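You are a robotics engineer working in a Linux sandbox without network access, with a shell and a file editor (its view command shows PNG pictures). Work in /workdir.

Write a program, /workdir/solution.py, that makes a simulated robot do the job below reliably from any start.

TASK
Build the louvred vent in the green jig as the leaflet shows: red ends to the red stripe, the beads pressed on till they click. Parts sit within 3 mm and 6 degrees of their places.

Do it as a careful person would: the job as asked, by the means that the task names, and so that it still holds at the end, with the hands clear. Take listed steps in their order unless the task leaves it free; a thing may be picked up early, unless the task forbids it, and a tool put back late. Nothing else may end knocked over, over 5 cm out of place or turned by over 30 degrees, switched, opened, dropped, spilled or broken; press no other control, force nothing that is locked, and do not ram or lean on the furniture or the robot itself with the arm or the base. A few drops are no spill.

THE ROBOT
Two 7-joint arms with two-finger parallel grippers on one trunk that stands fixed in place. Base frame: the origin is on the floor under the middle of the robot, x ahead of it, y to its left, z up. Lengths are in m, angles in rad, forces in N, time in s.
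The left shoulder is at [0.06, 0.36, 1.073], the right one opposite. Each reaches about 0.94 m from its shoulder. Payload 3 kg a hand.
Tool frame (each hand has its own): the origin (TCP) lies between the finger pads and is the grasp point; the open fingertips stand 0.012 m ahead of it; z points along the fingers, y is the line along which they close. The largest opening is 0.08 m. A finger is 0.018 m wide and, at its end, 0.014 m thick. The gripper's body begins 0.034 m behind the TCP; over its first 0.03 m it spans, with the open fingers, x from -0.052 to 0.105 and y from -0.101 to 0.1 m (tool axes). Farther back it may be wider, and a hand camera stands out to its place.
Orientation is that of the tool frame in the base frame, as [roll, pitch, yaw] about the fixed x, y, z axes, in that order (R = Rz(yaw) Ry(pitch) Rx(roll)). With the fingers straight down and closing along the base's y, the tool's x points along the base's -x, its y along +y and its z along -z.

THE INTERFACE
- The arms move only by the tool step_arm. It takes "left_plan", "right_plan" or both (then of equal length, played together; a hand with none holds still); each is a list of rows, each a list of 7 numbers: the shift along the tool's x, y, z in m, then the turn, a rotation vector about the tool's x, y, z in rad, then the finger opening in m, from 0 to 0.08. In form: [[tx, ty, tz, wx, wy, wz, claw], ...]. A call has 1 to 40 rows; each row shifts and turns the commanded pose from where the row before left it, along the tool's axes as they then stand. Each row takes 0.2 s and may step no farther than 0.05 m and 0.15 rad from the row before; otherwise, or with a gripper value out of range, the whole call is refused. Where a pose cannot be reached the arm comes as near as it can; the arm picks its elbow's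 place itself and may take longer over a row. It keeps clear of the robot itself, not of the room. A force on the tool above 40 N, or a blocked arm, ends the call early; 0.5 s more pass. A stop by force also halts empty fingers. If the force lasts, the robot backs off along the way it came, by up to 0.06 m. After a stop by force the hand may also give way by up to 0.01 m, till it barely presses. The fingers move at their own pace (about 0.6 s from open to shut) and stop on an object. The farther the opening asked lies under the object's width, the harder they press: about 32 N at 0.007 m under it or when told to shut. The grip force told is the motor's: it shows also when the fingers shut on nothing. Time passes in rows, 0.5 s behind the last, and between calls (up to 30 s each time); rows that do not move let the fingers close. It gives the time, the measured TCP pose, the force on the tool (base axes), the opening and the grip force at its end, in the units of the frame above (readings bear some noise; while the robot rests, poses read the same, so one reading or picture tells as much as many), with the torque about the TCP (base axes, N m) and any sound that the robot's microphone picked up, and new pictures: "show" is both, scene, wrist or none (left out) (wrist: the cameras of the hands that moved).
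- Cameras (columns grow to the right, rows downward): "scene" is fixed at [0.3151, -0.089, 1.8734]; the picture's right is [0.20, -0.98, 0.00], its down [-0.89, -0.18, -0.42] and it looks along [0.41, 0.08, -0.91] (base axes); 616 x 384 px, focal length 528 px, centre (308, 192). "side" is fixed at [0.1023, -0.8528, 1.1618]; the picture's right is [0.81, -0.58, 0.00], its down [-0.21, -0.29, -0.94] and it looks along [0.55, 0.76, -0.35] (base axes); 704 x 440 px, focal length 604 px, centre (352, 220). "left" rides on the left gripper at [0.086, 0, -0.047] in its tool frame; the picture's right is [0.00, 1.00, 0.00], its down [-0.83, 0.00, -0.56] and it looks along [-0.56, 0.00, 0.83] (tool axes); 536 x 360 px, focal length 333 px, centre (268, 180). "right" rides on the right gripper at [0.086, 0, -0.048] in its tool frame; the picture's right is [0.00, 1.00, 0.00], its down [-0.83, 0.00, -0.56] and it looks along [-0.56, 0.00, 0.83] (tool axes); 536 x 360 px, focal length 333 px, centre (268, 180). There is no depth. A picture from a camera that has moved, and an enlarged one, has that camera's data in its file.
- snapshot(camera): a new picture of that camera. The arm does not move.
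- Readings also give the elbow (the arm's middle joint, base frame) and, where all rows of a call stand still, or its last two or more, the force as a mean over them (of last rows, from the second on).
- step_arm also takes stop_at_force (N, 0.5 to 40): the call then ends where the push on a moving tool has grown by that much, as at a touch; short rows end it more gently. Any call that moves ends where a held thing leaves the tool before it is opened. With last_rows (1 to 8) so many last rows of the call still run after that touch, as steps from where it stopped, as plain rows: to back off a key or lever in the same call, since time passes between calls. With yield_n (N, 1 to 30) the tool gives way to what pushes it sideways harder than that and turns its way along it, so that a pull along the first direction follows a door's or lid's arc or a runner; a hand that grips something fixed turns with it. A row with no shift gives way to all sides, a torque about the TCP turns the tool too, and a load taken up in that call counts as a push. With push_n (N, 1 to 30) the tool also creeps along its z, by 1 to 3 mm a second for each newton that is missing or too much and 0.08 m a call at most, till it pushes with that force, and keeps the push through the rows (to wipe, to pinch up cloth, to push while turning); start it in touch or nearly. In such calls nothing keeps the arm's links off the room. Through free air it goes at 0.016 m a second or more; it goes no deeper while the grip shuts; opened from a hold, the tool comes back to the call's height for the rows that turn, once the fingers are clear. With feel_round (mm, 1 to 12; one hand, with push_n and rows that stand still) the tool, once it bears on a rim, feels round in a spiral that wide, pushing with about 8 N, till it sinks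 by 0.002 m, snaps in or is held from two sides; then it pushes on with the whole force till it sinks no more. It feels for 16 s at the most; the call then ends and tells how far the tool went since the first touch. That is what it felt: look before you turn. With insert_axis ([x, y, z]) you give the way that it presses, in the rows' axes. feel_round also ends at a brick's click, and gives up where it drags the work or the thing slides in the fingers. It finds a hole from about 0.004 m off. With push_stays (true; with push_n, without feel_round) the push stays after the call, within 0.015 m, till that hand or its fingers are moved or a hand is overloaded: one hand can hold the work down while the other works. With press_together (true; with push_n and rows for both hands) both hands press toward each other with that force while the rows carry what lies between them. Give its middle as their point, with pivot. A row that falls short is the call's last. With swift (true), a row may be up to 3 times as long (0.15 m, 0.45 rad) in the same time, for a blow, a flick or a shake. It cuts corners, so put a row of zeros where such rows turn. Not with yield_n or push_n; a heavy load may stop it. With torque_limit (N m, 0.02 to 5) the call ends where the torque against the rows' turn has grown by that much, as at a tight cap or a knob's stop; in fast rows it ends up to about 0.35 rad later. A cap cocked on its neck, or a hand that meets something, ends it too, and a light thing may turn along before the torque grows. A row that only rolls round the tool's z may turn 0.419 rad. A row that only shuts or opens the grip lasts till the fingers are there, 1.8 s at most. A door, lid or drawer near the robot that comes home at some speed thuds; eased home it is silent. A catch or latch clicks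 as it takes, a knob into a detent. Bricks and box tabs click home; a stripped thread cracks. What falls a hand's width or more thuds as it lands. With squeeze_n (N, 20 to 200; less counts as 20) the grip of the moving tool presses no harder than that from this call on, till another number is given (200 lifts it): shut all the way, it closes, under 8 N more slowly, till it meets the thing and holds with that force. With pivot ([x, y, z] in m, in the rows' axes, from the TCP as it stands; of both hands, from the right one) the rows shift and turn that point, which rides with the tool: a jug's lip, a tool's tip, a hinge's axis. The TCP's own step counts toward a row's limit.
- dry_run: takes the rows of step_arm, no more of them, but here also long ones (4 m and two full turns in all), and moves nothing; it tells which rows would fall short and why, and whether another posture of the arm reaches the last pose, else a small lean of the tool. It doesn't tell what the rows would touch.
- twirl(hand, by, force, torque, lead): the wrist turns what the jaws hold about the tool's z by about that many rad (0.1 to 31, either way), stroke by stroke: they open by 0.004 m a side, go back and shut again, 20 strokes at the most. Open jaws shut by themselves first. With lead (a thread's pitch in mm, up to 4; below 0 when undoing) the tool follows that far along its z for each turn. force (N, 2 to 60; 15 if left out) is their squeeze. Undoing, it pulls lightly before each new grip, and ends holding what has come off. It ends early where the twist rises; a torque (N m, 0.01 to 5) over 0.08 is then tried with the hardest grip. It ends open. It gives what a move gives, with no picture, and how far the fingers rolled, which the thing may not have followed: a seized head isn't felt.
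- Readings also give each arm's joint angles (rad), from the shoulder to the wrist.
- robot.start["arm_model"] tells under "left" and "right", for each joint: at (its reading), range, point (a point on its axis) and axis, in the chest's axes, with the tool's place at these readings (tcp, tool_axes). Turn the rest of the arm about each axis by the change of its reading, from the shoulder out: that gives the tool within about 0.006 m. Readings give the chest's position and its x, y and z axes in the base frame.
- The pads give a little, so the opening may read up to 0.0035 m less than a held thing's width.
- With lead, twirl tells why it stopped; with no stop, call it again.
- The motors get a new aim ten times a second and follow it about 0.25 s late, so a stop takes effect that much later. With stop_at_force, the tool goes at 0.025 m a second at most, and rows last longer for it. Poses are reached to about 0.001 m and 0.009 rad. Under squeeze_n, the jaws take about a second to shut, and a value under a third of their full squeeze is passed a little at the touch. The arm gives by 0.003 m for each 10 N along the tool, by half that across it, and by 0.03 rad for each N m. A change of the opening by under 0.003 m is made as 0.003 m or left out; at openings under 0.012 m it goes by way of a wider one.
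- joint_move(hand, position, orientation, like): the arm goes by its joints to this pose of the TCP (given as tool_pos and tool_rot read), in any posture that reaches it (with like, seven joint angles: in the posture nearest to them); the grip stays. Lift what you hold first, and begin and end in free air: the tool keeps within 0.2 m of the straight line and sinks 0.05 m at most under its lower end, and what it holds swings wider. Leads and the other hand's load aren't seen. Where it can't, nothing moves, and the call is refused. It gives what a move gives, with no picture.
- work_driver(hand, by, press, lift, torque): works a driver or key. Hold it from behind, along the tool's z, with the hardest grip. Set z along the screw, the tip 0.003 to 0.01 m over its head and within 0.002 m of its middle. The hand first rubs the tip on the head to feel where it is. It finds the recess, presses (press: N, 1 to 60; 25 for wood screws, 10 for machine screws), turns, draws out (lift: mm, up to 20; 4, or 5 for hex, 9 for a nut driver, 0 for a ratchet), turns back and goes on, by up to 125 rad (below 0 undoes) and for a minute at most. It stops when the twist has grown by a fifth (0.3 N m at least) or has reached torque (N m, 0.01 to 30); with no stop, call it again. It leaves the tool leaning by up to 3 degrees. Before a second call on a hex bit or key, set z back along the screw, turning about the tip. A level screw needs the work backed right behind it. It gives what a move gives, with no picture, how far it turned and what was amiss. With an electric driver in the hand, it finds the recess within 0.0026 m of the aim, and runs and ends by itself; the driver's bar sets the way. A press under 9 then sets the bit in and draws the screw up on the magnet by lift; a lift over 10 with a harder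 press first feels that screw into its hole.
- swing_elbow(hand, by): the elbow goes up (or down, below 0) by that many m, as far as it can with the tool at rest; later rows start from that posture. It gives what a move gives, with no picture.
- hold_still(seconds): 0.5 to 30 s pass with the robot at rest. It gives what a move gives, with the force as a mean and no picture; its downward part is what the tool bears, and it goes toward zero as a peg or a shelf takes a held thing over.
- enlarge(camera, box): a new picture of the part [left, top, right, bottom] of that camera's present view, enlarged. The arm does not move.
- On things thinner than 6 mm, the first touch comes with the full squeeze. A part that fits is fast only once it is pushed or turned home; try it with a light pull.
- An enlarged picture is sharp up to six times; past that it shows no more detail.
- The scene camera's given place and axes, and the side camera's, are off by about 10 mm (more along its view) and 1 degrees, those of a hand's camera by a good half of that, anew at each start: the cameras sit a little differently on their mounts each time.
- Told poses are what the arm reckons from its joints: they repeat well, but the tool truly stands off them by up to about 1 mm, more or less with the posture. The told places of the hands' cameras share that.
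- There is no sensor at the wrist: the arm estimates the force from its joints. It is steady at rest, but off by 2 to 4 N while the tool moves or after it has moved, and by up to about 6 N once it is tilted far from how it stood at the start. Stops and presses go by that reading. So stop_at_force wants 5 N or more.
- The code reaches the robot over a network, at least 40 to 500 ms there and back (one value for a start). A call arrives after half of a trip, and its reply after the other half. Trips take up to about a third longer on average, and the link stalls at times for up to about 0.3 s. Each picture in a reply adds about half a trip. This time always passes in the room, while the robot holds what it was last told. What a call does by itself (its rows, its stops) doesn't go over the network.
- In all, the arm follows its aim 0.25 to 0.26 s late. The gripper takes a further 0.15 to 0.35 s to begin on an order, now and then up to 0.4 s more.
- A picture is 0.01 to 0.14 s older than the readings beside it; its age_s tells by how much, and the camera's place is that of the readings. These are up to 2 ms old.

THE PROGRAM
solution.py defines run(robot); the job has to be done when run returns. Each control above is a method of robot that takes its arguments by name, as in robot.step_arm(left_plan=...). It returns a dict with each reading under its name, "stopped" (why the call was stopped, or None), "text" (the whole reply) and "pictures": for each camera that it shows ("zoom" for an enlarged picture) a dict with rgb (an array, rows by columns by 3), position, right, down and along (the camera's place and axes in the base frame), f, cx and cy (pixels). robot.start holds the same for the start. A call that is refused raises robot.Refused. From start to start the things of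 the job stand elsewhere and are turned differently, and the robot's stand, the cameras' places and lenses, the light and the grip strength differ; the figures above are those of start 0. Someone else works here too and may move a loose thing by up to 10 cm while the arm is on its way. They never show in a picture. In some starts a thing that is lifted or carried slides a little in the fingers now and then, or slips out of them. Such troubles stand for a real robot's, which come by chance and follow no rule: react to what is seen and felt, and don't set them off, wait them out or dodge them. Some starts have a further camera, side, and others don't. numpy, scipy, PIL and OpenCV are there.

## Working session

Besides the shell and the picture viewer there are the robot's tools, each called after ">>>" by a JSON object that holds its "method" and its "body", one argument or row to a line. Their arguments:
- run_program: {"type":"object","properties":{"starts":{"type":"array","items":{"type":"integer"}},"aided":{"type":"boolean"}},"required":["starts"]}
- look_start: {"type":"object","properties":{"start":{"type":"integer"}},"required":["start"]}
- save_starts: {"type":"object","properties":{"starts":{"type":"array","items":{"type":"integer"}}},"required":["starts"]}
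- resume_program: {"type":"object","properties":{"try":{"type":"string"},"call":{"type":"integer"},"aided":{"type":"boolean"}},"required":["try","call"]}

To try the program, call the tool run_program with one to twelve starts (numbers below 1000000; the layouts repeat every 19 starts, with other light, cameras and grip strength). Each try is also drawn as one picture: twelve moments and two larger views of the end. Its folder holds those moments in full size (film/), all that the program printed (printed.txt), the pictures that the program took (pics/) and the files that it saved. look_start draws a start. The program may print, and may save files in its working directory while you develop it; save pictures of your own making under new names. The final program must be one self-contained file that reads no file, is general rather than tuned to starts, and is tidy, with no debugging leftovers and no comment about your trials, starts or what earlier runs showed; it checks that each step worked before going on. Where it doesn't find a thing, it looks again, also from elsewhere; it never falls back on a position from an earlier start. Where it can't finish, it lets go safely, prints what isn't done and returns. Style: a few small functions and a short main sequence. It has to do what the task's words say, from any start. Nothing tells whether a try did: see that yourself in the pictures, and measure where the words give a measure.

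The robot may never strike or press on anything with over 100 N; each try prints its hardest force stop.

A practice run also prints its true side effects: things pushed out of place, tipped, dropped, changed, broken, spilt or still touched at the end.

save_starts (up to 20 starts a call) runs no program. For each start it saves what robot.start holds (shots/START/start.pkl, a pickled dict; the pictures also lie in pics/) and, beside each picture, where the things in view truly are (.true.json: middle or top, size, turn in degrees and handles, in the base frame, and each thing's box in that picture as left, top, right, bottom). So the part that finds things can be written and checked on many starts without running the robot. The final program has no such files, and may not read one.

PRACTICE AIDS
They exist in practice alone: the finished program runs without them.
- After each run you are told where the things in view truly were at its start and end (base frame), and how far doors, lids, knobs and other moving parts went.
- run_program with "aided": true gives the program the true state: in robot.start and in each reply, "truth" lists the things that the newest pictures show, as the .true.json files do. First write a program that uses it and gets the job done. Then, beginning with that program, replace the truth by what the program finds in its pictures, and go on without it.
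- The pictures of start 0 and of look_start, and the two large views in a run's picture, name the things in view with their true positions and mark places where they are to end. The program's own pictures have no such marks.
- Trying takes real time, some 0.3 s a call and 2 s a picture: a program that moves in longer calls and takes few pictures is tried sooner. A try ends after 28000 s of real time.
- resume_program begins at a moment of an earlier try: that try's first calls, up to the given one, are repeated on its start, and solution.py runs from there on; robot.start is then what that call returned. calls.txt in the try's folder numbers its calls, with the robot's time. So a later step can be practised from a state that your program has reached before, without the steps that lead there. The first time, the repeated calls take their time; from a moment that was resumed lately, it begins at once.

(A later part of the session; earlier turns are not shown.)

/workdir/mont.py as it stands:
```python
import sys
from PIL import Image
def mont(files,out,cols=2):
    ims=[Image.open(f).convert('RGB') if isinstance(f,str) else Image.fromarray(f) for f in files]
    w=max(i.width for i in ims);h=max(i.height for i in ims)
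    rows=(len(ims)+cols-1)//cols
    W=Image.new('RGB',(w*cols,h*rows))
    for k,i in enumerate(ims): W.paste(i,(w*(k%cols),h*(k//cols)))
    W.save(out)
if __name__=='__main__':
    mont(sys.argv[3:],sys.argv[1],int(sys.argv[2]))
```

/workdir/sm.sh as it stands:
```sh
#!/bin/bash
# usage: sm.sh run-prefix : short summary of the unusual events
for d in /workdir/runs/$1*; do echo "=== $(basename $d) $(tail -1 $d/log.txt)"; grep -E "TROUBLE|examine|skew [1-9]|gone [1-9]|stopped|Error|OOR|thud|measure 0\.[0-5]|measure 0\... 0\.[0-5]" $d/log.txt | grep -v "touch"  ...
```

>>> {"method": "run_program", "body": {
  "starts": [60,61,62,63,64,65,66,67,68,69,70,71]
}}

```text
start 60: the program ran to its end; ended at 1161 s after 563 calls; force stops 0; side effects: none; picture: runs/051_start60/film.png
truly, at the start (base frame, m): near stile middle [0.727, -0.265, 0.751], turned -16.0 degrees; far stile middle [0.685, -0.364, 0.751], turned 2.0 degrees; end rail middle [0.694, 0.416, 0.747], turned -103.0 degrees; end rail middle [0.915, 0.201, 0.747], turned -162.0 degrees; louvre slat middle [0.655, 0.355, 0.751], turned -90.0 degrees; louvre slat middle [0.655, 0.319, 0.751], turned -90.0 degrees; louvre slat middle [0.655, 0.283, 0.751], turned -90.0 degrees; louvre slat middle [0.655, 0.247, 0.751], turned -90.0 degrees; louvre slat middle [0.655, 0.211, 0.751], turned -90.0 degrees; louvre slat middle [0.655, 0.175, 0.751], turned -90.0 degrees; face bead middle [0.776, -0.457, 0.728], turned -6.0 degrees; face bead middle [0.742, -0.551, 0.728], turned 9.0 degrees
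truly, at the end (base frame, m): near stile middle [0.622, -0.049, 0.761], turned -90.0 degrees; far stile middle [0.798, -0.049, 0.761], turned -90.0 degrees; end rail middle [0.71, 0.084, 0.757], turned -90.0 degrees; end rail middle [0.71, -0.184, 0.757], turned -90.0 degrees; louvre slat middle [0.71, 0.041, 0.76], turned -90.0 degrees; louvre slat middle [0.709, 0.005, 0.76], turned -90.0 degrees; louvre slat middle [0.709, -0.031, 0.76], turned 90.0 degrees; louvre slat middle [0.709, -0.067, 0.76], turned 90.0 degrees; louvre slat middle [0.71, -0.103, 0.76], turned -90.0 degrees; louvre slat middle [0.71, -0.139, 0.76], turned -90.0 degrees; face bead middle [0.861, -0.448, 0.728], turned -7.0 degrees; face bead middle [0.802, -0.049, 0.789], turned 90.0 degrees
Trouble: the right hand missed the slat.
Trouble: something is in the way of the bead.
Trouble: no bead is in sight and in reach.
Trouble: no bead is in sight and in reach.
Trouble: no bead is in sight and in reach.
Trouble: no bead is in sight and in reach.
Trouble: no bead is in sight and in reach.
Trouble: no bead is in sight and in reach.
FAILED the same step went wrong again and again
built 11 t=1161

start 61: the program ran to its end; ended at 760 s after 394 calls; force stops 0; side effects: none; picture: runs/051_start61/film.png
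truly, at the start (base frame, m): near stile middle [0.772, -0.287, 0.751], turned 4.0 degrees; far stile middle [0.711, -0.42, 0.751], turned -3.0 degrees; end rail middle [0.855, 0.039, 0.747], turned 19.0 degrees; end rail middle [0.686, 0.411, 0.747], turned -144.0 degrees; louvre slat middle [0.655, 0.305, 0.751], turned -90.0 degrees; louvre slat middle [0.655, 0.269, 0.751], turned -90.0 degrees; louvre slat middle [0.655, 0.233, 0.751], turned -90.0 degrees; louvre slat middle [0.655, 0.197, 0.751], turned -90.0 degrees; louvre slat middle [0.655, 0.161, 0.751], turned -90.0 degrees; louvre slat middle [0.655, 0.125, 0.751], turned -90.0 degrees; face bead middle [0.751, -0.611, 0.728], turned -56.0 degrees; face bead middle [0.701, -0.357, 0.728], turned -176.0 degrees
truly, at the end (base frame, m): near stile middle [0.622, -0.1, 0.761], turned -90.0 degrees; far stile middle [0.798, -0.099, 0.761], turned -90.0 degrees; end rail middle [0.71, -0.233, 0.757], turned -90.0 degrees; end rail middle [0.71, 0.034, 0.757], turned -90.0 degrees; louvre slat middle [0.709, -0.009, 0.76], turned -90.0 degrees; louvre slat middle [0.711, -0.045, 0.76], turned 90.0 degrees; louvre slat middle [0.71, -0.081, 0.76], turned -90.0 degrees; louvre slat middle [0.71, -0.117, 0.76], turned -90.0 degrees; louvre slat middle [0.711, -0.153, 0.76], turned -90.0 degrees; louvre slat middle [0.711, -0.189, 0.76], turned -90.0 degrees; face bead middle [0.618, -0.1, 0.789], turned 90.0 degrees; face bead middle [0.802, -0.099, 0.789], turned -90.0 degrees
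built 12 t=760

start 62: the program ran to its end; ended at 801 s after 422 calls; force stops 0; side effects: none; picture: runs/051_start62/film.png
truly, at the start (base frame, m): near stile middle [0.7, -0.295, 0.751], turned 1.0 degrees; far stile middle [0.69, -0.354, 0.751], turned 179.0 degrees; end rail middle [0.852, -0.008, 0.747], turned -1.0 degrees; end rail middle [0.856, 0.311, 0.747], turned 34.0 degrees; louvre slat middle [0.655, 0.355, 0.751], turned -90.0 degrees; louvre slat middle [0.655, 0.319, 0.751], turned -90.0 degrees; louvre slat middle [0.655, 0.283, 0.751], turned -90.0 degrees; louvre slat middle [0.655, 0.247, 0.751], turned -90.0 degrees; louvre slat middle [0.655, 0.211, 0.751], turned -90.0 degrees; louvre slat middle [0.655, 0.175, 0.751], turned -90.0 degrees; face bead middle [0.755, -0.414, 0.728], turned 5.0 degrees; face bead middle [0.716, -0.523, 0.728], turned -19.0 degrees
truly, at the end (base frame, m): near stile middle [0.622, -0.05, 0.761], turned -90.0 degrees; far stile middle [0.798, -0.049, 0.761], turned -90.0 degrees; end rail middle [0.71, -0.184, 0.757], turned 90.0 degrees; end rail middle [0.71, 0.084, 0.757], turned 90.0 degrees; louvre slat middle [0.711, 0.041, 0.76], turned -90.0 degrees; louvre slat middle [0.709, 0.005, 0.76], turned -90.0 degrees; louvre slat middle [0.71, -0.031, 0.76], turned 90.0 degrees; louvre slat middle [0.709, -0.067, 0.76], turned 90.0 degrees; louvre slat middle [0.71, -0.103, 0.76], turned -90.0 degrees; louvre slat middle [0.711, -0.139, 0.76], turned -90.0 degrees; face bead middle [0.802, -0.049, 0.789], turned 90.0 degrees; face bead middle [0.618, -0.05, 0.789], turned 90.0 degrees
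built 12 t=800

start 63: the program ran to its end; ended at 865 s after 426 calls; force stops 0; side effects: none; picture: runs/051_start63/film.png
truly, at the start (base frame, m): near stile middle [0.752, -0.338, 0.751], turned -178.0 degrees; far stile middle [0.689, -0.406, 0.751], turned -173.0 degrees; end rail middle [0.796, 0.234, 0.747], turned 179.0 degrees; end rail middle [0.896, 0.105, 0.747], turned -167.0 degrees; louvre slat middle [0.655, 0.255, 0.751], turned -90.0 degrees; louvre slat middle [0.655, 0.219, 0.751], turned -90.0 degrees; louvre slat middle [0.655, 0.183, 0.751], turned -90.0 degrees; louvre slat middle [0.655, 0.147, 0.751], turned -90.0 degrees; louvre slat middle [0.655, 0.111, 0.751], turned -90.0 degrees; louvre slat middle [0.655, 0.075, 0.751], turned -90.0 degrees; face bead middle [0.843, -0.504, 0.728], turned 3.0 degrees; face bead middle [0.769, -0.639, 0.728], turned -10.0 degrees
truly, at the end (base frame, m): near stile middle [0.622, -0.15, 0.761], turned -90.0 degrees; far stile middle [0.798, -0.149, 0.761], turned -90.0 degrees; end rail middle [0.71, -0.016, 0.757], turned -90.0 degrees; end rail middle [0.71, -0.284, 0.757], turned -90.0 degrees; louvre slat middle [0.71, -0.059, 0.76], turned 90.0 degrees; louvre slat middle [0.711, -0.095, 0.76], turned -90.0 degrees; louvre slat middle [0.711, -0.131, 0.76], turned -90.0 degrees; louvre slat middle [0.71, -0.167, 0.76], turned -90.0 degrees; louvre slat middle [0.711, -0.203, 0.76], turned -90.0 degrees; louvre slat middle [0.711, -0.239, 0.76], turned -90.0 degrees; face bead middle [0.802, -0.149, 0.789], turned 90.0 degrees; face bead middle [0.618, -0.15, 0.789], turned 90.0 degrees
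Trouble: the end rail slipped out of the left hand.
built 12 t=864

start 64: the program ran to its end; ended at 761 s after 393 calls; force stops 0; side effects: none; picture: runs/051_start64/film.png
truly, at the start (base frame, m): near stile middle [0.568, -0.248, 0.751], turned 99.0 degrees; far stile middle [0.857, -0.339, 0.751], turned 174.0 degrees; end rail middle [0.884, 0.392, 0.747], turned -118.0 degrees; end rail middle [0.837, 0.145, 0.747], turned -1.0 degrees; louvre slat middle [0.655, 0.355, 0.751], turned -90.0 degrees; louvre slat middle [0.655, 0.319, 0.751], turned -90.0 degrees; louvre slat middle [0.655, 0.283, 0.751], turned -90.0 degrees; louvre slat middle [0.655, 0.247, 0.751], turned -90.0 degrees; louvre slat middle [0.655, 0.211, 0.751], turned -90.0 degrees; louvre slat middle [0.655, 0.175, 0.751], turned -90.0 degrees; face bead middle [0.821, -0.413, 0.728], turned -177.0 degrees; face bead middle [0.828, -0.483, 0.728], turned -2.0 degrees
truly, at the end (base frame, m): near stile middle [0.622, -0.049, 0.761], turned -90.0 degrees; far stile middle [0.798, -0.049, 0.761], turned -90.0 degrees; end rail middle [0.71, -0.183, 0.757], turned -90.0 degrees; end rail middle [0.71, 0.085, 0.757], turned 90.0 degrees; louvre slat middle [0.709, 0.041, 0.76], turned -90.0 degrees; louvre slat middle [0.71, 0.005, 0.76], turned -90.0 degrees; louvre slat middle [0.71, -0.031, 0.76], turned 90.0 degrees; louvre slat middle [0.711, -0.067, 0.76], turned -90.0 degrees; louvre slat middle [0.711, -0.103, 0.76], turned -90.0 degrees; louvre slat middle [0.711, -0.139, 0.76], turned -90.0 degrees; face bead middle [0.802, -0.049, 0.789], turned -90.0 degrees; face bead middle [0.618, -0.049, 0.789], turned 90.0 degrees
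built 12 t=761

start 65: the program ran to its end; ended at 977 s after 438 calls; force stops 0; side effects: none; picture: runs/051_start65/film.png
truly, at the start (base frame, m): near stile middle [0.834, -0.202, 0.751], turned -169.0 degrees; far stile middle [0.865, -0.287, 0.751], turned 173.0 degrees; end rail middle [0.916, 0.205, 0.747], turned 141.0 degrees; end rail middle [0.834, 0.376, 0.747], turned -119.0 degrees; louvre slat middle [0.655, 0.405, 0.751], turned -90.0 degrees; louvre slat middle [0.655, 0.369, 0.751], turned -90.0 degrees; louvre slat middle [0.655, 0.333, 0.751], turned -90.0 degrees; louvre slat middle [0.655, 0.297, 0.751], turned -90.0 degrees; louvre slat middle [0.655, 0.261, 0.751], turned -90.0 degrees; louvre slat middle [0.655, 0.225, 0.751], turned -90.0 degrees; face bead middle [0.765, -0.364, 0.728], turned 2.0 degrees; face bead middle [0.806, -0.481, 0.728], turned -176.0 degrees
truly, at the end (base frame, m): near stile middle [0.622, 0.001, 0.761], turned -90.0 degrees; far stile middle [0.798, 0.001, 0.761], turned -90.0 degrees; end rail middle [0.709, -0.134, 0.757], turned 90.0 degrees; end rail middle [0.71, 0.134, 0.757], turned -90.0 degrees; louvre slat middle [0.709, 0.091, 0.76], turned -90.0 degrees; louvre slat middle [0.709, 0.055, 0.76], turned -90.0 degrees; louvre slat middle [0.709, 0.019, 0.76], turned -90.0 degrees; louvre slat middle [0.71, -0.017, 0.76], turned -90.0 degrees; louvre slat middle [0.709, -0.053, 0.76], turned -90.0 degrees; louvre slat middle [0.709, -0.089, 0.76], turned -90.0 degrees; face bead middle [0.802, 0.001, 0.789], turned 90.0 degrees; face bead middle [0.618, 0.001, 0.789], turned -90.0 degrees
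built 12 t=977

start 66: the program ran to its end; ended at 765 s after 415 calls; force stops 0; side effects: none; picture: runs/051_start66/film.png
truly, at the start (base frame, m): near stile middle [0.74, -0.228, 0.751], turned -2.0 degrees; far stile middle [0.792, -0.293, 0.751], turned 3.0 degrees; end rail middle [0.675, 0.467, 0.747], turned 83.0 degrees; end rail middle [0.795, 0.332, 0.747], turned 163.0 degrees; louvre slat middle [0.655, 0.405, 0.751], turned -90.0 degrees; louvre slat middle [0.655, 0.369, 0.751], turned -90.0 degrees; louvre slat middle [0.655, 0.333, 0.751], turned -90.0 degrees; louvre slat middle [0.655, 0.297, 0.751], turned -90.0 degrees; louvre slat middle [0.655, 0.261, 0.751], turned -90.0 degrees; louvre slat middle [0.655, 0.225, 0.751], turned -90.0 degrees; face bead middle [0.76, -0.359, 0.728], turned 3.0 degrees; face bead middle [0.732, -0.488, 0.728], turned 28.0 degrees
truly, at the end (base frame, m): near stile middle [0.622, 0.001, 0.761], turned -90.0 degrees; far stile middle [0.798, 0.001, 0.761], turned -90.0 degrees; end rail middle [0.71, 0.134, 0.757], turned 90.0 degrees; end rail middle [0.711, -0.134, 0.757], turned -90.0 degrees; louvre slat middle [0.709, 0.091, 0.76], turned -90.0 degrees; louvre slat middle [0.709, 0.055, 0.76], turned -90.0 degrees; louvre slat middle [0.71, 0.019, 0.76], turned -90.0 degrees; louvre slat middle [0.709, -0.017, 0.76], turned -90.0 degrees; louvre slat middle [0.709, -0.053, 0.76], turned 90.0 degrees; louvre slat middle [0.711, -0.089, 0.76], turned -90.0 degrees; face bead middle [0.802, 0.001, 0.789], turned 90.0 degrees; face bead middle [0.618, 0.001, 0.789], turned 90.0 degrees
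built 12 t=765

start 67: the program ran to its end; ended at 1103 s after 509 calls; force stops 1, the hardest at 40 N; side effects: none; picture: runs/051_start67/film.png
truly, at the start (base frame, m): near stile middle [0.774, -0.285, 0.751], turned -1.0 degrees; far stile middle [0.686, -0.345, 0.751], turned 3.0 degrees; end rail middle [0.807, 0.242, 0.747], turned 9.0 degrees; end rail middle [0.917, 0.266, 0.747], turned -160.0 degrees; louvre slat middle [0.655, 0.355, 0.751], turned -90.0 degrees; louvre slat middle [0.655, 0.319, 0.751], turned -90.0 degrees; louvre slat middle [0.655, 0.283, 0.751], turned -90.0 degrees; louvre slat middle [0.655, 0.247, 0.751], turned -90.0 degrees; louvre slat middle [0.655, 0.211, 0.751], turned -90.0 degrees; louvre slat middle [0.655, 0.175, 0.751], turned -90.0 degrees; face bead middle [0.767, -0.422, 0.728], turned -3.0 degrees; face bead middle [0.736, -0.496, 0.728], turned 4.0 degrees
truly, at the end (base frame, m): near stile middle [0.622, -0.05, 0.761], turned -90.0 degrees; far stile middle [0.798, -0.049, 0.761], turned -90.0 degrees; end rail middle [0.709, 0.084, 0.757], turned 90.0 degrees; end rail middle [0.711, -0.184, 0.757], turned -90.0 degrees; louvre slat middle [0.709, 0.041, 0.76], turned -90.0 degrees; louvre slat middle [0.708, 0.005, 0.76], turned -90.0 degrees; louvre slat middle [0.709, -0.031, 0.76], turned 90.0 degrees; louvre slat middle [0.709, -0.067, 0.76], turned 90.0 degrees; louvre slat middle [0.71, -0.103, 0.76], turned -90.0 degrees; louvre slat middle [0.71, -0.139, 0.76], turned -90.0 degrees; face bead middle [0.802, -0.049, 0.789], turned 90.0 degrees; face bead middle [0.618, -0.05, 0.789], turned 90.0 degrees
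built 12 t=1103

start 68: the program ran to its end; ended at 1662 s after 775 calls; force stops 1, the hardest at 40 N; side effects: none; picture: runs/051_start68/film.png
truly, at the start (base frame, m): near stile middle [0.898, -0.273, 0.751], turned 170.0 degrees; far stile middle [0.772, -0.365, 0.751], turned -4.0 degrees; end rail middle [0.782, 0.278, 0.747], turned 12.0 degrees; end rail middle [0.933, 0.312, 0.747], turned 134.0 degrees; louvre slat middle [0.655, 0.355, 0.751], turned -90.0 degrees; louvre slat middle [0.655, 0.319, 0.751], turned -90.0 degrees; louvre slat middle [0.655, 0.283, 0.751], turned -90.0 degrees; louvre slat middle [0.655, 0.247, 0.751], turned -90.0 degrees; louvre slat middle [0.655, 0.211, 0.751], turned -90.0 degrees; louvre slat middle [0.655, 0.175, 0.751], turned -90.0 degrees; face bead middle [0.72, -0.422, 0.728], turned 0.0 degrees; face bead middle [0.71, -0.551, 0.728], turned 6.0 degrees
truly, at the end (base frame, m): near stile middle [0.52, -0.038, 0.733], turned -101.0 degrees; far stile middle [0.849, -0.048, 0.741], turned -90.0 degrees; end rail middle [0.722, 0.081, 0.757], turned 91.0 degrees; end rail middle [0.71, -0.189, 0.757], turned 88.0 degrees; louvre slat middle [0.71, 0.031, 0.749], turned 91.0 degrees; louvre slat middle [0.714, -0.009, 0.749], turned -98.0 degrees; louvre slat middle [0.714, -0.035, 0.743], turned 93.0 degrees; louvre slat middle [0.712, -0.107, 0.743], turned 162.0 degrees; louvre slat middle [0.655, 0.211, 0.751], turned -90.0 degrees; louvre slat middle [0.655, 0.175, 0.751], turned -90.0 degrees; face bead middle [0.72, -0.422, 0.728], turned 0.0 degrees; face bead middle [0.71, -0.551, 0.728], turned 6.0 degrees
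Trouble: the slat is not in its place.
Trouble: the left hand missed the slat.
Trouble: the slat is not in its place.
Trouble: the slat is not in its place.
Trouble: the slat is not in its place.
Trouble: the slat is not in its place.
Trouble: the right hand missed the slat.
Trouble: the right hand missed the slat.
Trouble: the right hand missed the slat.
Trouble: the right hand missed the slat.
Trouble: the right hand falls short.
FAILED the same step went wrong again and again
built 7 t=1662

start 69: the program ran to its end; ended at 1195 s after 505 calls; force stops 0; side effects: none; picture: runs/051_start69/film.png
truly, at the start (base frame, m): near stile middle [0.803, -0.244, 0.751], turned 5.0 degrees; far stile middle [0.747, -0.338, 0.751], turned -15.0 degrees; end rail middle [0.831, 0.416, 0.747], turned 85.0 degrees; end rail middle [0.878, 0.246, 0.747], turned 102.0 degrees; louvre slat middle [0.655, 0.355, 0.751], turned -90.0 degrees; louvre slat middle [0.655, 0.319, 0.751], turned -90.0 degrees; louvre slat middle [0.655, 0.283, 0.751], turned -90.0 degrees; louvre slat middle [0.655, 0.247, 0.751], turned -90.0 degrees; louvre slat middle [0.655, 0.211, 0.751], turned -90.0 degrees; louvre slat middle [0.655, 0.175, 0.751], turned -90.0 degrees; face bead middle [0.716, -0.428, 0.728], turned -2.0 degrees; face bead middle [0.796, -0.545, 0.728], turned 159.0 degrees
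truly, at the end (base frame, m): near stile middle [0.622, -0.05, 0.761], turned -90.0 degrees; far stile middle [0.798, -0.049, 0.761], turned -90.0 degrees; end rail middle [0.71, 0.084, 0.757], turned 90.0 degrees; end rail middle [0.71, -0.184, 0.757], turned 90.0 degrees; louvre slat middle [0.71, 0.041, 0.76], turned -90.0 degrees; louvre slat middle [0.711, 0.005, 0.76], turned -90.0 degrees; louvre slat middle [0.71, -0.031, 0.76], turned 90.0 degrees; louvre slat middle [0.71, -0.067, 0.76], turned 90.0 degrees; louvre slat middle [0.711, -0.103, 0.76], turned -90.0 degrees; louvre slat middle [0.711, -0.139, 0.76], turned -90.0 degrees; face bead middle [0.802, -0.049, 0.789], turned 90.0 degrees; face bead middle [0.618, -0.05, 0.789], turned -90.0 degrees
Trouble: the bead does not go in.
built 12 t=1195

start 70: the program ran to its end; ended at 932 s after 495 calls; force stops 0; side effects: none; picture: runs/051_start70/film.png
truly, at the start (base frame, m): near stile middle [0.815, -0.233, 0.751], turned 15.0 degrees; far stile middle [0.708, -0.363, 0.751], turned 4.0 degrees; end rail middle [0.939, 0.251, 0.747], turned 28.0 degrees; end rail middle [0.826, 0.24, 0.747], turned 7.0 degrees; louvre slat middle [0.655, 0.355, 0.751], turned -90.0 degrees; louvre slat middle [0.655, 0.319, 0.751], turned -90.0 degrees; louvre slat middle [0.655, 0.283, 0.751], turned -90.0 degrees; louvre slat middle [0.655, 0.247, 0.751], turned -90.0 degrees; louvre slat middle [0.655, 0.211, 0.751], turned -90.0 degrees; louvre slat middle [0.655, 0.175, 0.751], turned -90.0 degrees; face bead middle [0.769, -0.449, 0.728], turned -9.0 degrees; face bead middle [0.745, -0.564, 0.728], turned 6.0 degrees
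truly, at the end (base frame, m): near stile middle [0.622, -0.049, 0.761], turned -90.0 degrees; far stile middle [0.798, -0.049, 0.761], turned -90.0 degrees; end rail middle [0.71, -0.184, 0.757], turned 90.0 degrees; end rail middle [0.71, 0.084, 0.757], turned 90.0 degrees; louvre slat middle [0.71, 0.041, 0.76], turned -90.0 degrees; louvre slat middle [0.709, 0.005, 0.76], turned -90.0 degrees; louvre slat middle [0.71, -0.031, 0.76], turned 90.0 degrees; louvre slat middle [0.71, -0.067, 0.76], turned 90.0 degrees; louvre slat middle [0.71, -0.103, 0.76], turned -90.0 degrees; louvre slat middle [0.711, -0.139, 0.76], turned -90.0 degrees; face bead middle [0.802, -0.049, 0.789], turned 90.0 degrees; face bead middle [0.618, -0.049, 0.789], turned 90.0 degrees
Trouble: the near stile slipped out of the right hand.
Trouble: the bead slipped out of the right hand.
built 12 t=932

start 71: the program ran to its end; ended at 1048 s after 477 calls; force stops 0; side effects: none; picture: runs/051_start71/film.png
truly, at the start (base frame, m): near stile middle [0.677, -0.233, 0.751], turned -4.0 degrees; far stile middle [0.713, -0.293, 0.751], turned -175.0 degrees; end rail middle [0.889, 0.088, 0.747], turned -23.0 degrees; end rail middle [0.928, 0.34, 0.747], turned -9.0 degrees; louvre slat middle [0.655, 0.405, 0.751], turned -90.0 degrees; louvre slat middle [0.655, 0.369, 0.751], turned -90.0 degrees; louvre slat middle [0.655, 0.333, 0.751], turned -90.0 degrees; louvre slat middle [0.655, 0.297, 0.751], turned -90.0 degrees; louvre slat middle [0.655, 0.261, 0.751], turned -90.0 degrees; louvre slat middle [0.655, 0.225, 0.751], turned -90.0 degrees; face bead middle [0.69, -0.375, 0.728], turned 3.0 degrees; face bead middle [0.76, -0.533,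 0.728], turned 10.0 degrees
truly, at the end (base frame, m): near stile middle [0.622, 0.0, 0.761], turned -90.0 degrees; far stile middle [0.798, 0.001, 0.761], turned -90.0 degrees; end rail middle [0.71, -0.133, 0.757], turned 90.0 degrees; end rail middle [0.709, 0.134, 0.757], turned 90.0 degrees; louvre slat middle [0.711, 0.091, 0.76], turned -90.0 degrees; louvre slat middle [0.71, 0.055, 0.76], turned -90.0 degrees; louvre slat middle [0.709, 0.019, 0.76], turned -90.0 degrees; louvre slat middle [0.709, -0.017, 0.76], turned -90.0 degrees; louvre slat middle [0.709, -0.053, 0.76], turned 90.0 degrees; louvre slat middle [0.711, -0.089, 0.76], turned -90.0 degrees; face bead middle [0.802, 0.001, 0.789], turned 90.0 degrees; face bead middle [0.618, 0.0, 0.789], turned 90.0 degrees
Trouble: the far stile slipped out of the right hand.
Trouble: the end rail does not go in.
built 12 t=1048
```

```bash
cd /workdir; ./sm.sh 051_start60; ./sm.sh 051_start68
```

```text
=== 051_start60 [563] END t=1161
[94]   examine 0.88 0.85 in hand [-0.68 0.93 -0.70 | 0.02 0.04 0.09]
[103]   examine 0.87 0.85 in hand [-1.25 0.54 0.42 | 0.02 -0.15 0.03]
[145] pick left end rail 50/10/+/23 skew 20 open 52
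[160]   examine 0.75 1.00 in hand [2.23 -0.48 3.95 | 0.06 -0.44 0.04]
[176]   examine 0.82 1.00 in hand [1.95 0.08 -1.22 | -0.00 -1.55 -0.02]
[291]   measure 0.81 0.57 err [-1.90 -0.51 0.85 | -0.16 0.27 0.07] in hand [0.97 -1.25 -0.56 | -0.32 -0.22 -0.62]
[296] TROUBLE the right hand missed the slat
[324] parts 12 [('bead', '[741.6 -551.4 728.4 | -0.01 0.04 9.35]'), ('bead', '[775.8 -457.6 728.4 | 0.00 -0.01 173.73]'), ('slat', '[654.4 211.5 751.4 | -0.12 0.08 0.07]'
[335]   measure 0.56 0.59 err [-1.70 -0.85 0.71 | -0.24 0.20 0.05] in hand [1.64 -0.15 0.64 | -0.06 -0.42 -0.25]
[422] TROUBLE something is in the way of the bead
[442] parts 12 [('bead', '[741.6 -551.6 728.4 | -0.01 0.06 9.37]'), ('bead', '[860.4 -448.4 728.7 | -11.98 -0.08 173.42]')] gone 1
[467] TROUBLE no bead is in sight and in reach
[487] TROUBLE no bead is in sight and in reach
[504] TROUBLE no bead is in sight and in reach
[524] TROUBLE no bead is in sight and in reach
[542] TROUBLE no bead is in sight and in reach
[560] TROUBLE no bead is in sight and in reach
[560] TROUBLE Traceback (most recent call last):
=== 051_start68 [775] END t=1662
[69]   examine 0.81 0.89 in hand [0.01 1.08 -0.10 | -0.25 0.47 -0.23]
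[133]   examine 0.86 1.00 in hand [1.55 0.36 0.38 | -0.03 -2.62 0.04]
[149] pick left end rail -50/-10/-/23 skew 10 open 48
[162]   examine 0.84 1.00 in hand [1.28 0.30 3.20 | 0.11 0.02 0.01]
[207] TROUBLE the slat is not in its place
[227] parts 12 [('bead', '[709.5 -551.3 728.5 | -0.01 0.04 6.07]'), ('bead', '[719.7 -422.0 728.5 | 0.02 0.12 0.12]'), ('slat', '[653.4 319.3 751.5 | 0.00 0.02 -0.14]'), 
[231] pick left slat -75/0/-/-0 skew 30 open 80
[238] TROUBLE the left hand missed the slat
[258] parts 11 [('bead', '[709.8 -551.4 728.5 | -0.00 0.03 6.14]'), ('bead', '[719.9 -422.1 728.5 | 0.02 0.08 0.11]'), ('slat', '[654.2 319.9 751.5 | -0.07 0.02 -0.18]'),
[289]   examine 0.90 1.00 in hand [-0.58 -0.07 3.05 | 0.04 0.13 -0.11]
[311] TROUBLE the slat is not in its place
[348]   examine 0.94 1.00 in hand [6.57 -0.35 4.57 | 0.01 -0.25 0.02]
[438] TROUBLE the slat is not in its place
[462] pick right slat -12/0/-/16 skew 10 open 22
[477]   examine 0.96 1.00 in hand [5.75 -2.10 1.44 | 0.64 -10.73 0.19]
[504] TROUBLE the slat is not in its place
[529] pick right slat -38/-10/-/22 skew 10 open 22
[544]   examine 0.92 0.90 in hand [5.91 -0.83 4.79 | 0.02 -1.96 0.10]
[600] TROUBLE the slat is not in its place
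[625] pick right slat 25/0/+/20 skew 30 open 38
[631]    ! ['stopped in row 1 (right hand): the force on the tool passed its limit at 40 N (the readings are from after the stop); the commanded pose is now the measured 
[633] TROUBLE the right hand missed the slat
[658] pick right slat -25/0/-/26 skew 20 open 42
[666] TROUBLE the right hand missed the slat
[689] parts 12 [('bead', '[709.7 -551.0 728.5 | -0.01 0.10 6.01]'), ('bead', '[719.7 -421.7 728.5 | 0.03 0.15 0.04]'), ('slat', '[652.9 210.7 751.5 | -0.20 0.10 -0.12]'),
[693] pick right slat 38/0/+/26 skew 20 open 42
[701] TROUBLE the right hand missed the slat
[722] parts 12 [('bead', '[709.6 -551.3 728.5 | -0.01 0.13 6.09]'), ('bead', '[719.8 -422.0 728.5 | 0.03 0.18 0.15]'), ('slat', '[653.2 211.2 751.5 | -0.26 0.15 -0.24]'),
[726] pick right slat 25/0/+/26 skew 20 open 42
[735] TROUBLE the right hand missed the slat
[759] pick right slat 25/0/+/20 skew 30 open 46
[769] TROUBLE the right hand falls short
[769] TROUBLE Traceback (most recent call last):
```

```bash
cd /workdir; cat lg.sh show.sh; ./lg.sh 051_start68 100 240 | cut -c1-330; ls runs/051_start68 | grep jpg | head -50 | tr '\n' ' '
```

```text
#!/bin/bash
# usage: lg.sh run from to
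awk -v a=$2 -v b=$3 '{ if (match($0,/^\[[0-9]+\]/)) n=substr($0,2,RLENGTH-2)+0; if (n>=a && n<=b) print }' /workdir/runs/$1/log.txt | sed "s/out of reach, approached as far as the arm can/OOR/; s/ (1 is at the shoulder)//; s/'stops so far[^']*', //" | cut -c1-220
#!/bin/bash
# usage: show.sh run cols scale n1 n2 ...
r=$1; c=$2; sc=$3; shift 3; F=""
for n in "$@"; do F="$F $(ls /workdir/runs/$r/d$(printf %03d $n)_*.jpg)"; done
python3 /workdir/mont.py /workdir/t_a.png $c $F
python3 -c "
from PIL import Image
i=Image.open('/workdir/t_a.png'); i.resize((int(i.width*$sc),int(i.height*$sc)),Image.LANCZOS).save('/workdir/t_a.png')"
[101]   lined up [-0.26 0.16 0.28 | 0.00 0.01 -0.43]
[102]   started [0.06 0.89 -0.09 | 0.06 0.35 -0.08] [-1.8 -0.8  7.2]
[103]   sight err [-0.94 0.03 0.17 | 0.01 -0.04 -0.03] kept 16/16, 3/3
[103]   in [0.06 0.53 0.01 | 0.04 0.36 -0.08] short 0.0 [-1.8 -0.8  7.2]
[109]   inspect 0.84 0.83 [0.44 0.45 -0.07 | -0.34 0.11 -0.01]
[109] == step 2 t=232
[109] pick left end rail 25/0/+/17 skew 0 open 36
[113]   seen 0.96 [0.39 -1.66 -1.14 | -0.01 0.03 -0.02]
[122]   measure 0.88 0.93 err [0.42 0.60 0.28 | -0.03 -0.06 -0.13] in hand [-0.71 -0.22 0.09 | 0.01 0.02 -0.07]
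[124]   sight err [0.03 0.89 -0.01 | 0.02 0.08 -0.14] kept 21/21, 13/13
[126]   lined up [0.00 -0.05 0.41 | 0.11 0.02 0.10]
[127]   started [-1.11 -0.98 45.09 | 0.11 -0.81 -0.30] [1.7 1.4 8.6]
[128]   sight err [-0.12 0.95 -0.08 | 0.07 0.16 -0.04] kept 15/17, 7/9
[133]   examine 0.86 1.00 in hand [1.55 0.36 0.38 | -0.03 -2.62 0.04]
[136]   measure 0.92 1.00 err [0.42 0.52 -0.37 | -0.00 -0.03 -0.06] in hand [-1.23 0.19 -0.77 | 0.05 -0.26 0.01]
[138]   sight err [0.21 0.91 -0.28 | 0.06 0.03 -0.04] kept 22/22, 14/14
[140]   lined up [0.12 -0.37 0.46 | -0.04 0.01 0.11]
[141]   started [-0.13 -0.72 40.02 | 0.23 -0.07 0.18] [-0.5  0.2 -0.4]
[142]   sight err [0.03 0.99 0.03 | 0.14 0.07 0.05] kept 18/18, 10/10
[143]   in [-0.22 -0.47 -0.70 | 0.14 -0.04 0.01] short 0.0 [ 3.  -0.3  0.5]
[149]   inspect 0.96 0.96 [-0.22 -0.35 -1.01 | 0.05 -0.19 -0.02]
[149] == step 3 t=310
[149] pick left end rail -50/-10/-/23 skew 10 open 48
[151]   seen 0.93 [0.12 -0.74 -0.97 | -0.07 0.02 0.07]
[162]   examine 0.84 1.00 in hand [1.28 0.30 3.20 | 0.11 0.02 0.01]
[165]   measure 0.90 1.00 err [0.01 0.55 -0.38 | -0.05 0.09 -0.10] in hand [1.09 0.06 -0.51 | 0.00 -0.18 -0.01]
[167]   sight err [-0.08 0.71 -0.03 | -0.01 0.14 -0.12] kept 17/17, 14/14
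[169]   lined up [-0.22 0.08 -0.59 | 0.19 -0.21 0.05]
[170]   started [-0.32 -0.14 38.44 | -0.19 -0.25 -0.02] [-0.5 -0.6 -0.4]
[171]   sight err [0.21 1.41 -0.32 | 0.11 0.13 -0.31] kept 13/13, 10/10
[172]   in [0.38 0.34 0.05 | -0.32 -0.14 0.11] short 0.0 [-1.9  0.2  4.1]
[179]   inspect 0.95 0.97 [0.20 -0.61 -0.68 | 0.19 -1.13 0.43]
[179] == step 4 t=370
[179] pick left slat -25/-10/-/22 skew 0 open 26
[181]   seen 0.95 [0.35 0.35 -0.32 | 0.01 0.03 0.03]
[189]   measure 0.90 1.00 err [-0.67 0.29 0.30 | -0.05 0.09 -0.15] in hand [1.31 0.61 -0.37 | 0.19 -0.21 -0.21]
[191]   sight err [-0.63 0.58 0.50 | -0.01 0.16 -0.10] kept 19/19, 10/10
[193]   lined up [-0.26 -0.06 0.72 | 0.07 -0.01 0.03]
[194]   started [-0.48 0.92 49.60 | -0.04 0.26 -0.35] [0.3 0.8 8.3]
[195]   sight err [-0.65 0.69 0.47 | 0.09 0.12 -0.04] kept 14/17, 5/8
[196]    ! ['stopped in row 8 (left hand): touch']
[196]   in [-0.47 1.79 32.36 | 0.21 0.33 -0.58] short 2.0 [-0.2  1.9  4. ]
[202]    ! ['stopped in row 15 (right hand): touch']
[202]   pushed right from 32.8 to 28.2 [ 1.   0.1 -1.1]
[207]   inspect 0.55 0.49 [0.00 0.00 28.23 | 0.00 -0.00 0.00]
[207] TROUBLE the slat is not in its place
[227] parts 12 [('bead', '[709.5 -551.3 728.5 | -0.01 0.04 6.07]'), ('bead', '[719.7 -422.0 728.5 | 0.02 0.12 0.12]'), ('slat', '[653.4 319.3 751.5 | 0.00 0.02 -0.14]'), ('slat', '[653.6 283.3 751.5 | -0.03 -0.02 -0.13]'
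[231]   inspect 0.74 0.11 [-6.16 1.89 23.30 | 7.21 20.70 -0.95]
[231] pick left slat -75/0/-/-0 skew 30 open 80
[233]   seen 0.79 [-0.82 -0.56 1.63 | 0.01 -0.08 -0.03]
[238] TROUBLE the left hand missed the slat
d001_pick.jpg d002_measure.jpg d003_sight.jpg d004_sight.jpg d005_examine.jpg d006_measure.jpg d007_sight.jpg d008_sight.jpg d009_inspect.jpg d010_pick.jpg d011_measure.jpg d012_sight.jpg d013_sight.jpg d014_inspect.jpg d015_pick.jpg d016_measure.jpg d017_sight.jpg d018_sight.jpg d019_examine.jpg d020_measure.jpg d021_sight.jpg d022_sight.jpg d023_inspect.jpg d024_pick.jpg d025_examine.jpg d026_measure.jpg d027_sight.jpg d028_sight.jpg d029_inspect.jpg d030_pick.jpg d031_measure.jpg d032_sight.jpg d033_sight.jpg d034_inspect.jpg d035_survey.jpg d036_survey.jpg d037_survey.jpg d038_survey.jpg d039_survey.jpg d040_survey.jpg d041_inspect.jpg d042_pick.jpg d043_survey.jpg d044_survey.jpg d045_survey.jpg d046_survey.jpg d047_survey.jpg d048_survey.jpg d049_survey.jpg d050_survey.jpg 
```

```bash
cd /workdir; ./show.sh 051_start68 2 0.75 31 32 33 34
```

```text
(no output)
```

View /workdir/t_a.png

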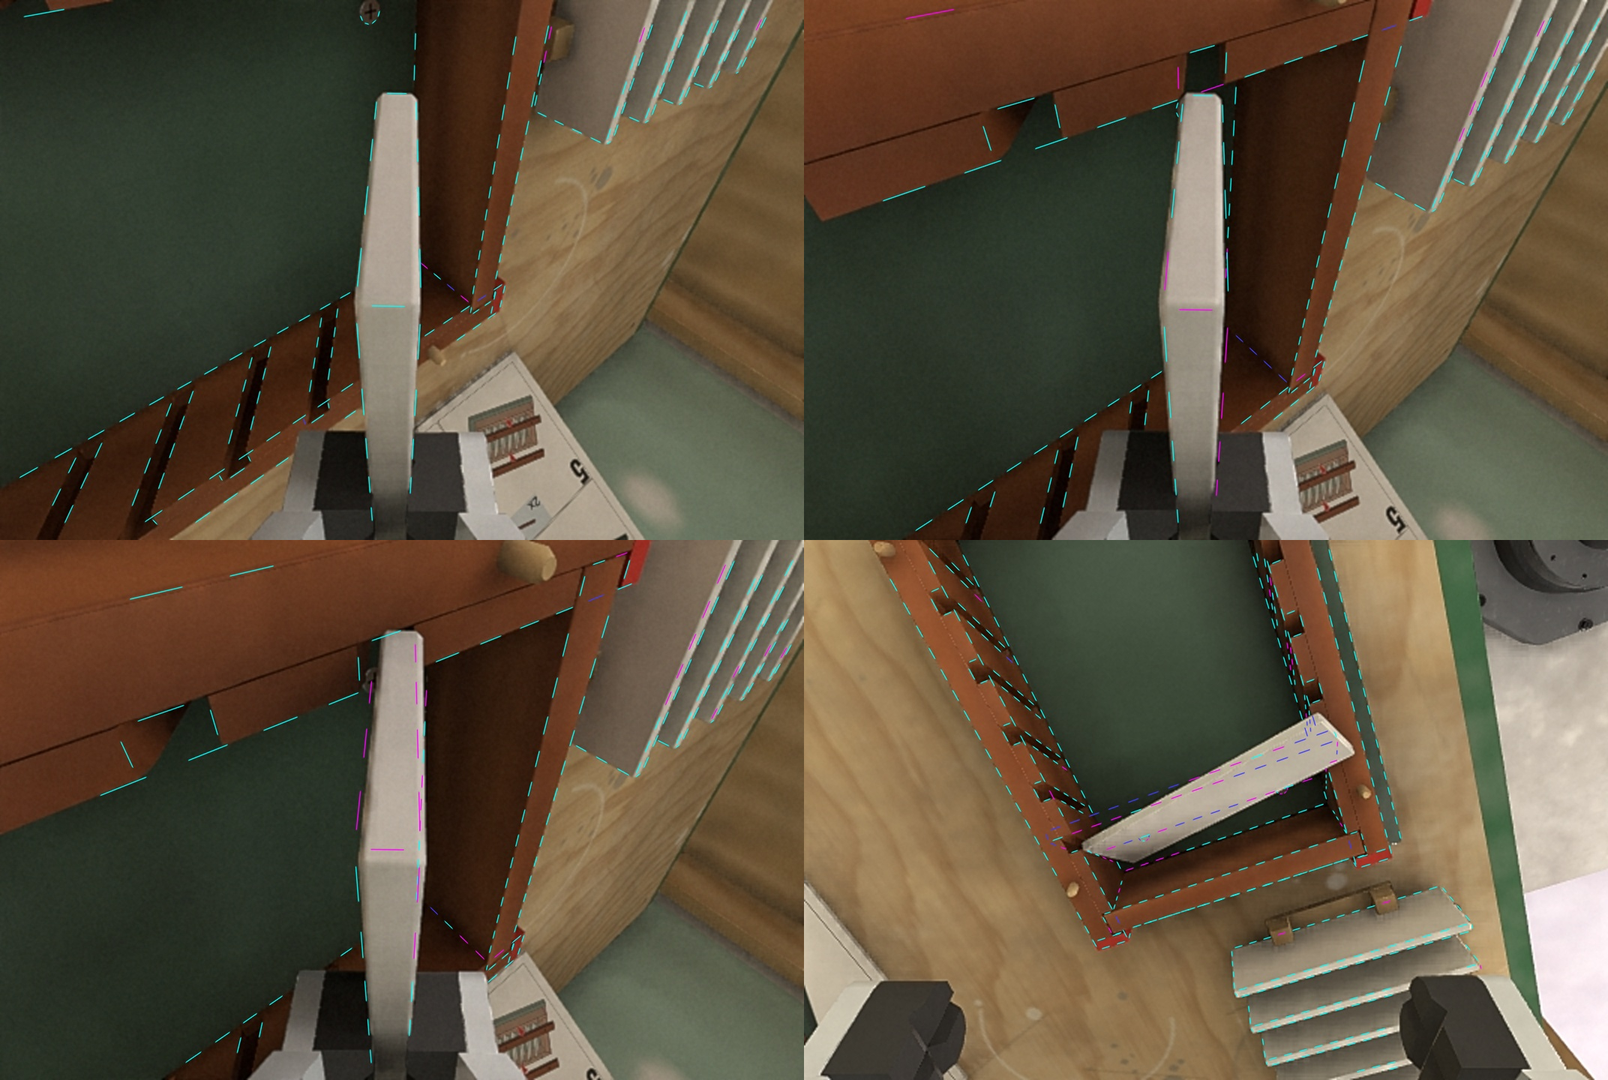

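```bash
cd /workdir; ./lg.sh 051_start68 258 600 | grep -v "parts 1" | cut -c1-150
```

```text
[276]   inspect 0.97 0.08 [2.45 24.48 10.69 | -50.05 18.08 6.90]
[276] pick left slat -25/-10/-/22 skew 0 open 34
[279]   seen 0.94 [-0.07 -0.10 -0.07 | -0.00 0.04 -0.28]
[289]   examine 0.90 1.00 in hand [-0.58 -0.07 3.05 | 0.04 0.13 -0.11]
[292]   measure 0.90 1.00 err [-0.56 0.65 0.68 | 0.04 0.12 -0.23] in hand [0.48 0.76 -0.36 | 0.05 -0.17 -0.14]
[294]   sight err [-0.49 0.86 0.63 | 0.14 0.15 -0.10] kept 18/18, 10/10
[296]   lined up [0.37 0.18 0.40 | 0.37 -0.16 0.14]
[297]   started [0.21 0.46 44.52 | -0.02 -0.09 0.26] [-0.2  3.6  1.3]
[298]   sight err [-1.11 1.12 0.37 | 0.13 0.15 -0.02] kept 15/15, 7/7
[299]    ! ['stopped in row 10 (left hand): touch']
[299]   in [-0.51 0.00 13.96 | 0.04 -0.53 0.50] short 8.0 [-1.5  3.7  3.1]
[306]    ! ['stopped in row 14 (right hand): touch']
[306]   pushed right from 14.7 to 9.7 [0.3 0.5 1.4]
[311]   inspect 0.97 0.97 [-0.09 -3.89 3.21 | 0.10 -1.75 -2.59]
[311] TROUBLE the slat is not in its place
[335]   inspect 0.92 0.92 [0.18 -3.87 2.50 | -0.84 -1.62 -2.54]
[335] pick right slat -25/0/-/20 skew 0 open 34
[338]   seen 0.51 [-6.14 -0.07 0.17 | 0.09 -0.01 0.13]
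[348]   examine 0.94 1.00 in hand [6.57 -0.35 4.57 | 0.01 -0.25 0.02]
[352]   measure 0.83 0.83 err [0.33 0.84 1.31 | 0.05 -0.30 0.13] in hand [0.51 1.08 -0.11 | -0.14 -0.45 -0.12]
[354]   sight err [0.44 0.88 1.25 | 0.04 -0.30 0.04] kept 13/13, 7/7
[356]   lined up [0.05 -0.86 0.21 | -0.08 -0.06 0.01]
[357]   started [-0.74 -0.44 44.26 | -0.04 0.24 0.31] [1.  0.4 1.4]
[358]   sight err [0.37 0.48 1.19 | 0.02 -0.33 0.05] kept 10/10, 4/4
[359]   in [-0.48 -0.40 2.88 | -0.05 0.22 0.30] short 4.0 [ 0.2  0.2 -0.4]
[366]   inspect 0.97 0.97 [-0.49 0.65 0.32 | -0.33 0.11 -0.45]
[366] == step 5 t=786
[366] pick left slat -38/-10/-/22 skew 0 open 26
[370]   seen 0.95 [0.58 0.15 -0.40 | 0.02 -0.00 -0.02]
[378]   measure 0.89 1.00 err [-0.24 -0.66 2.36 | -0.06 0.24 -0.26] in hand [1.03 0.73 0.18 | 0.15 -0.23 -0.23]
[381]   sight err [0.35 -0.29 2.14 | 0.03 0.17 -0.19] kept 17/17, 10/10
[383]   lined up [0.02 0.10 -0.45 | 0.08 -0.11 -0.02]
[384]   started [-0.32 0.45 44.98 | 0.05 -0.41 0.18] [-0.1  3.3  3. ]
[385]   sight err [0.90 0.14 1.16 | 0.05 0.01 -0.15] kept 14/14, 7/7
[386]   in [0.21 0.80 7.23 | -0.10 -0.35 0.08] short 8.0 [-0.6  4.3  3.1]
[392]   inspect 0.61 0.90 [0.01 -0.46 2.49 | 0.06 -1.37 -0.61]
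[395]    ! ['stopped in row 16 (right hand): touch']
[395]   pushed right from 4.5 to -0.4 [0.4 1.  0.6]
[400]   inspect 0.95 0.95 [1.09 2.53 -2.58 | 0.06 1.40 1.80]
[400] == step 6 t=859
[400] pick left slat -62/-10/-/22 skew 0 open 26
[403]   seen 0.95 [1.44 0.21 -0.43 | 0.02 0.03 -0.18]
[410]   chain ['-62/-10/-/22', '50/0/+/16']
[412]   measure 0.81 0.94 err [-2.23 -0.41 0.63 | -0.15 0.29 -0.03] in hand [0.19 0.17 -0.38 | 0.05 -0.08 -0.07]
[422]   measure 0.79 0.69 err [0.79 -0.24 -0.02 | 0.05 -0.03 -0.08] in hand [-0.65 0.13 -0.16 | -0.02 0.52 0.06]
[424]   sight err [0.77 -0.43 -0.21 | -0.03 -0.09 -0.14] kept 8/9, 6/6
[426]   lined up [-0.81 -0.10 0.25 | -0.08 -0.20 0.07]
[427]   started [-0.28 3.67 44.50 | -0.08 -0.25 -0.13] [-0.7 -0.1 -0.6]
[428]   sight err [1.00 -0.32 -0.13 | -0.02 -0.14 -0.11] kept 7/7, 4/4
[429]    ! ['stopped in row 5 (right hand): touch']
[429]   in [-0.98 3.10 33.65 | -0.11 -0.23 -0.02] short 28.0 [-1.   0.2  1.6]
[433]    ! ['stopped in row 29 (right hand): touch']
[433]   pushed right from 34.1 to 3.8 [ 0.  -0.2  0.6]
[438]   inspect 0.97 0.97 [-0.03 -3.96 2.97 | 0.02 -2.08 -2.66]
[438] TROUBLE the slat is not in its place
[462]   inspect 0.97 0.97 [-0.27 -3.97 3.19 | 0.00 -2.13 -2.74]
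[462] pick right slat -12/0/-/16 skew 10 open 22
[464]   seen 0.80 [-3.25 -0.04 0.24 | 0.21 -0.01 0.01]
[477]   examine 0.96 1.00 in hand [5.75 -2.10 1.44 | 0.64 -10.73 0.19]
[480]   measure 0.81 0.70 err [0.47 0.42 -0.56 | 0.12 -0.05 0.10] in hand [-0.39 0.75 -0.74 | 0.06 -0.29 -0.12]
[482]   sight err [0.20 0.08 -0.87 | 0.19 0.02 0.12] kept 22/22, 5/5
[484]   lined up [-0.21 -0.11 -0.54 | 0.14 -0.16 0.03]
[485]   started [-0.49 -4.21 43.90 | -0.12 -0.29 0.13] [ 1.  -0.6  0.2]
[486]   sight err [-0.51 -0.11 -1.19 | 0.13 0.08 0.10] kept 20/20, 4/4
[487]   in [0.81 -4.36 29.53 | 0.46 0.20 0.44] short 28.0 [-0.9 -5.8  3.3]
[491]    ! ['stopped in row 27 (right hand): touch']
[491]   pushed right from 30.1 to 1.6 [0.1 1.2 2.1]
[496]   inspect 0.97 0.97 [-0.00 -1.59 2.07 | -0.10 -1.13 -1.06]
[498]    ! ['stopped in row 16 (right hand): touch']
[498]   pushed right from 3.7 to -0.9 [-0.9 -0.7 -0.7]
[504]   inspect 0.97 0.97 [1.39 3.47 -2.98 | -0.13 2.45 2.61]
[504] TROUBLE the slat is not in its place
[529]   inspect 0.97 0.97 [1.41 3.23 -2.96 | 0.00 2.28 2.32]
[529] pick right slat -38/-10/-/22 skew 10 open 22
[531]   seen 0.93 [-5.37 -0.09 0.12 | 0.22 -0.01 0.00]
[544]   examine 0.92 0.90 in hand [5.91 -0.83 4.79 | 0.02 -1.96 0.10]
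[547]   measure 0.87 0.73 err [1.29 0.03 0.33 | -0.01 -0.30 0.03] in hand [1.66 0.70 -0.42 | -0.19 -0.34 -0.02]
[549]   sight err [1.35 -0.23 -0.12 | 0.12 -0.23 -0.14] kept 13/13, 6/6
[552]   lined up [0.00 0.72 -0.30 | 0.12 -0.01 -0.10]
[553]   started [-0.47 -3.56 43.76 | 0.20 -0.10 0.00] [ 1.   1.4 -0.1]
[554]   sight err [1.53 -0.31 -0.24 | 0.19 -0.23 -0.23] kept 11/11, 4/4
[555]    ! ['stopped in row 5 (right hand): touch']
[555]   in [-0.03 -1.73 32.76 | 0.13 -0.13 0.14] short 28.0 [-0.2  1.7 -0.4]
[559]    ! ['stopped in row 28 (right hand): touch']
[559]   pushed right from 32.9 to 3.9 [ 0.7 -0.6 -0.5]
[565]   inspect 0.97 0.97 [-0.01 -3.02 2.34 | -0.16 -1.58 -2.06]
[567]    ! ['stopped in row 15 (right hand): touch']
[567]   pushed right from 4.6 to 1.3 [ 0.7 -0.3  1. ]
[572]   inspect 0.97 0.97 [0.00 -0.42 0.50 | -0.01 -0.33 -0.30]
[572] == step 7 t=1224
[572] pick right slat -50/-10/-/27 skew 0 open 26
[575]   seen 0.88 [0.44 0.02 -0.15 | 0.08 0.00 0.19]
[584]   measure 0.85 0.73 err [1.30 1.04 -0.85 | 0.30 -0.17 -0.18] in hand [0.50 -0.41 -0.19 | -0.24 -0.30 -0.02]
[586]   sight err [0.80 0.42 -0.16 | 0.22 -0.10 -0.08] kept 13/13, 6/6
[588]   lined up [-0.04 -0.22 -0.77 | -0.26 0.13 0.08]
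[589]   started [-0.74 -3.77 44.33 | -0.01 -0.12 0.19] [0.7 0.8 1.5]
[590]   sight err [1.07 0.49 -0.15 | 0.29 -0.14 -0.12] kept 12/12, 4/4
[591]   in [0.14 -3.25 33.74 | 0.06 0.08 0.12] short 34.0 [-0.1 -1.2  4.7]
[595]    ! ['stopped in row 26 (right hand): touch']
[595]   pushed right from 34.0 to 6.9 [-0.4  0.3 -0.4]
[600]   inspect 0.97 0.97 [1.43 -7.72 5.71 | -0.36 -4.37 -4.97]
[600] TROUBLE the slat is not in its place
```

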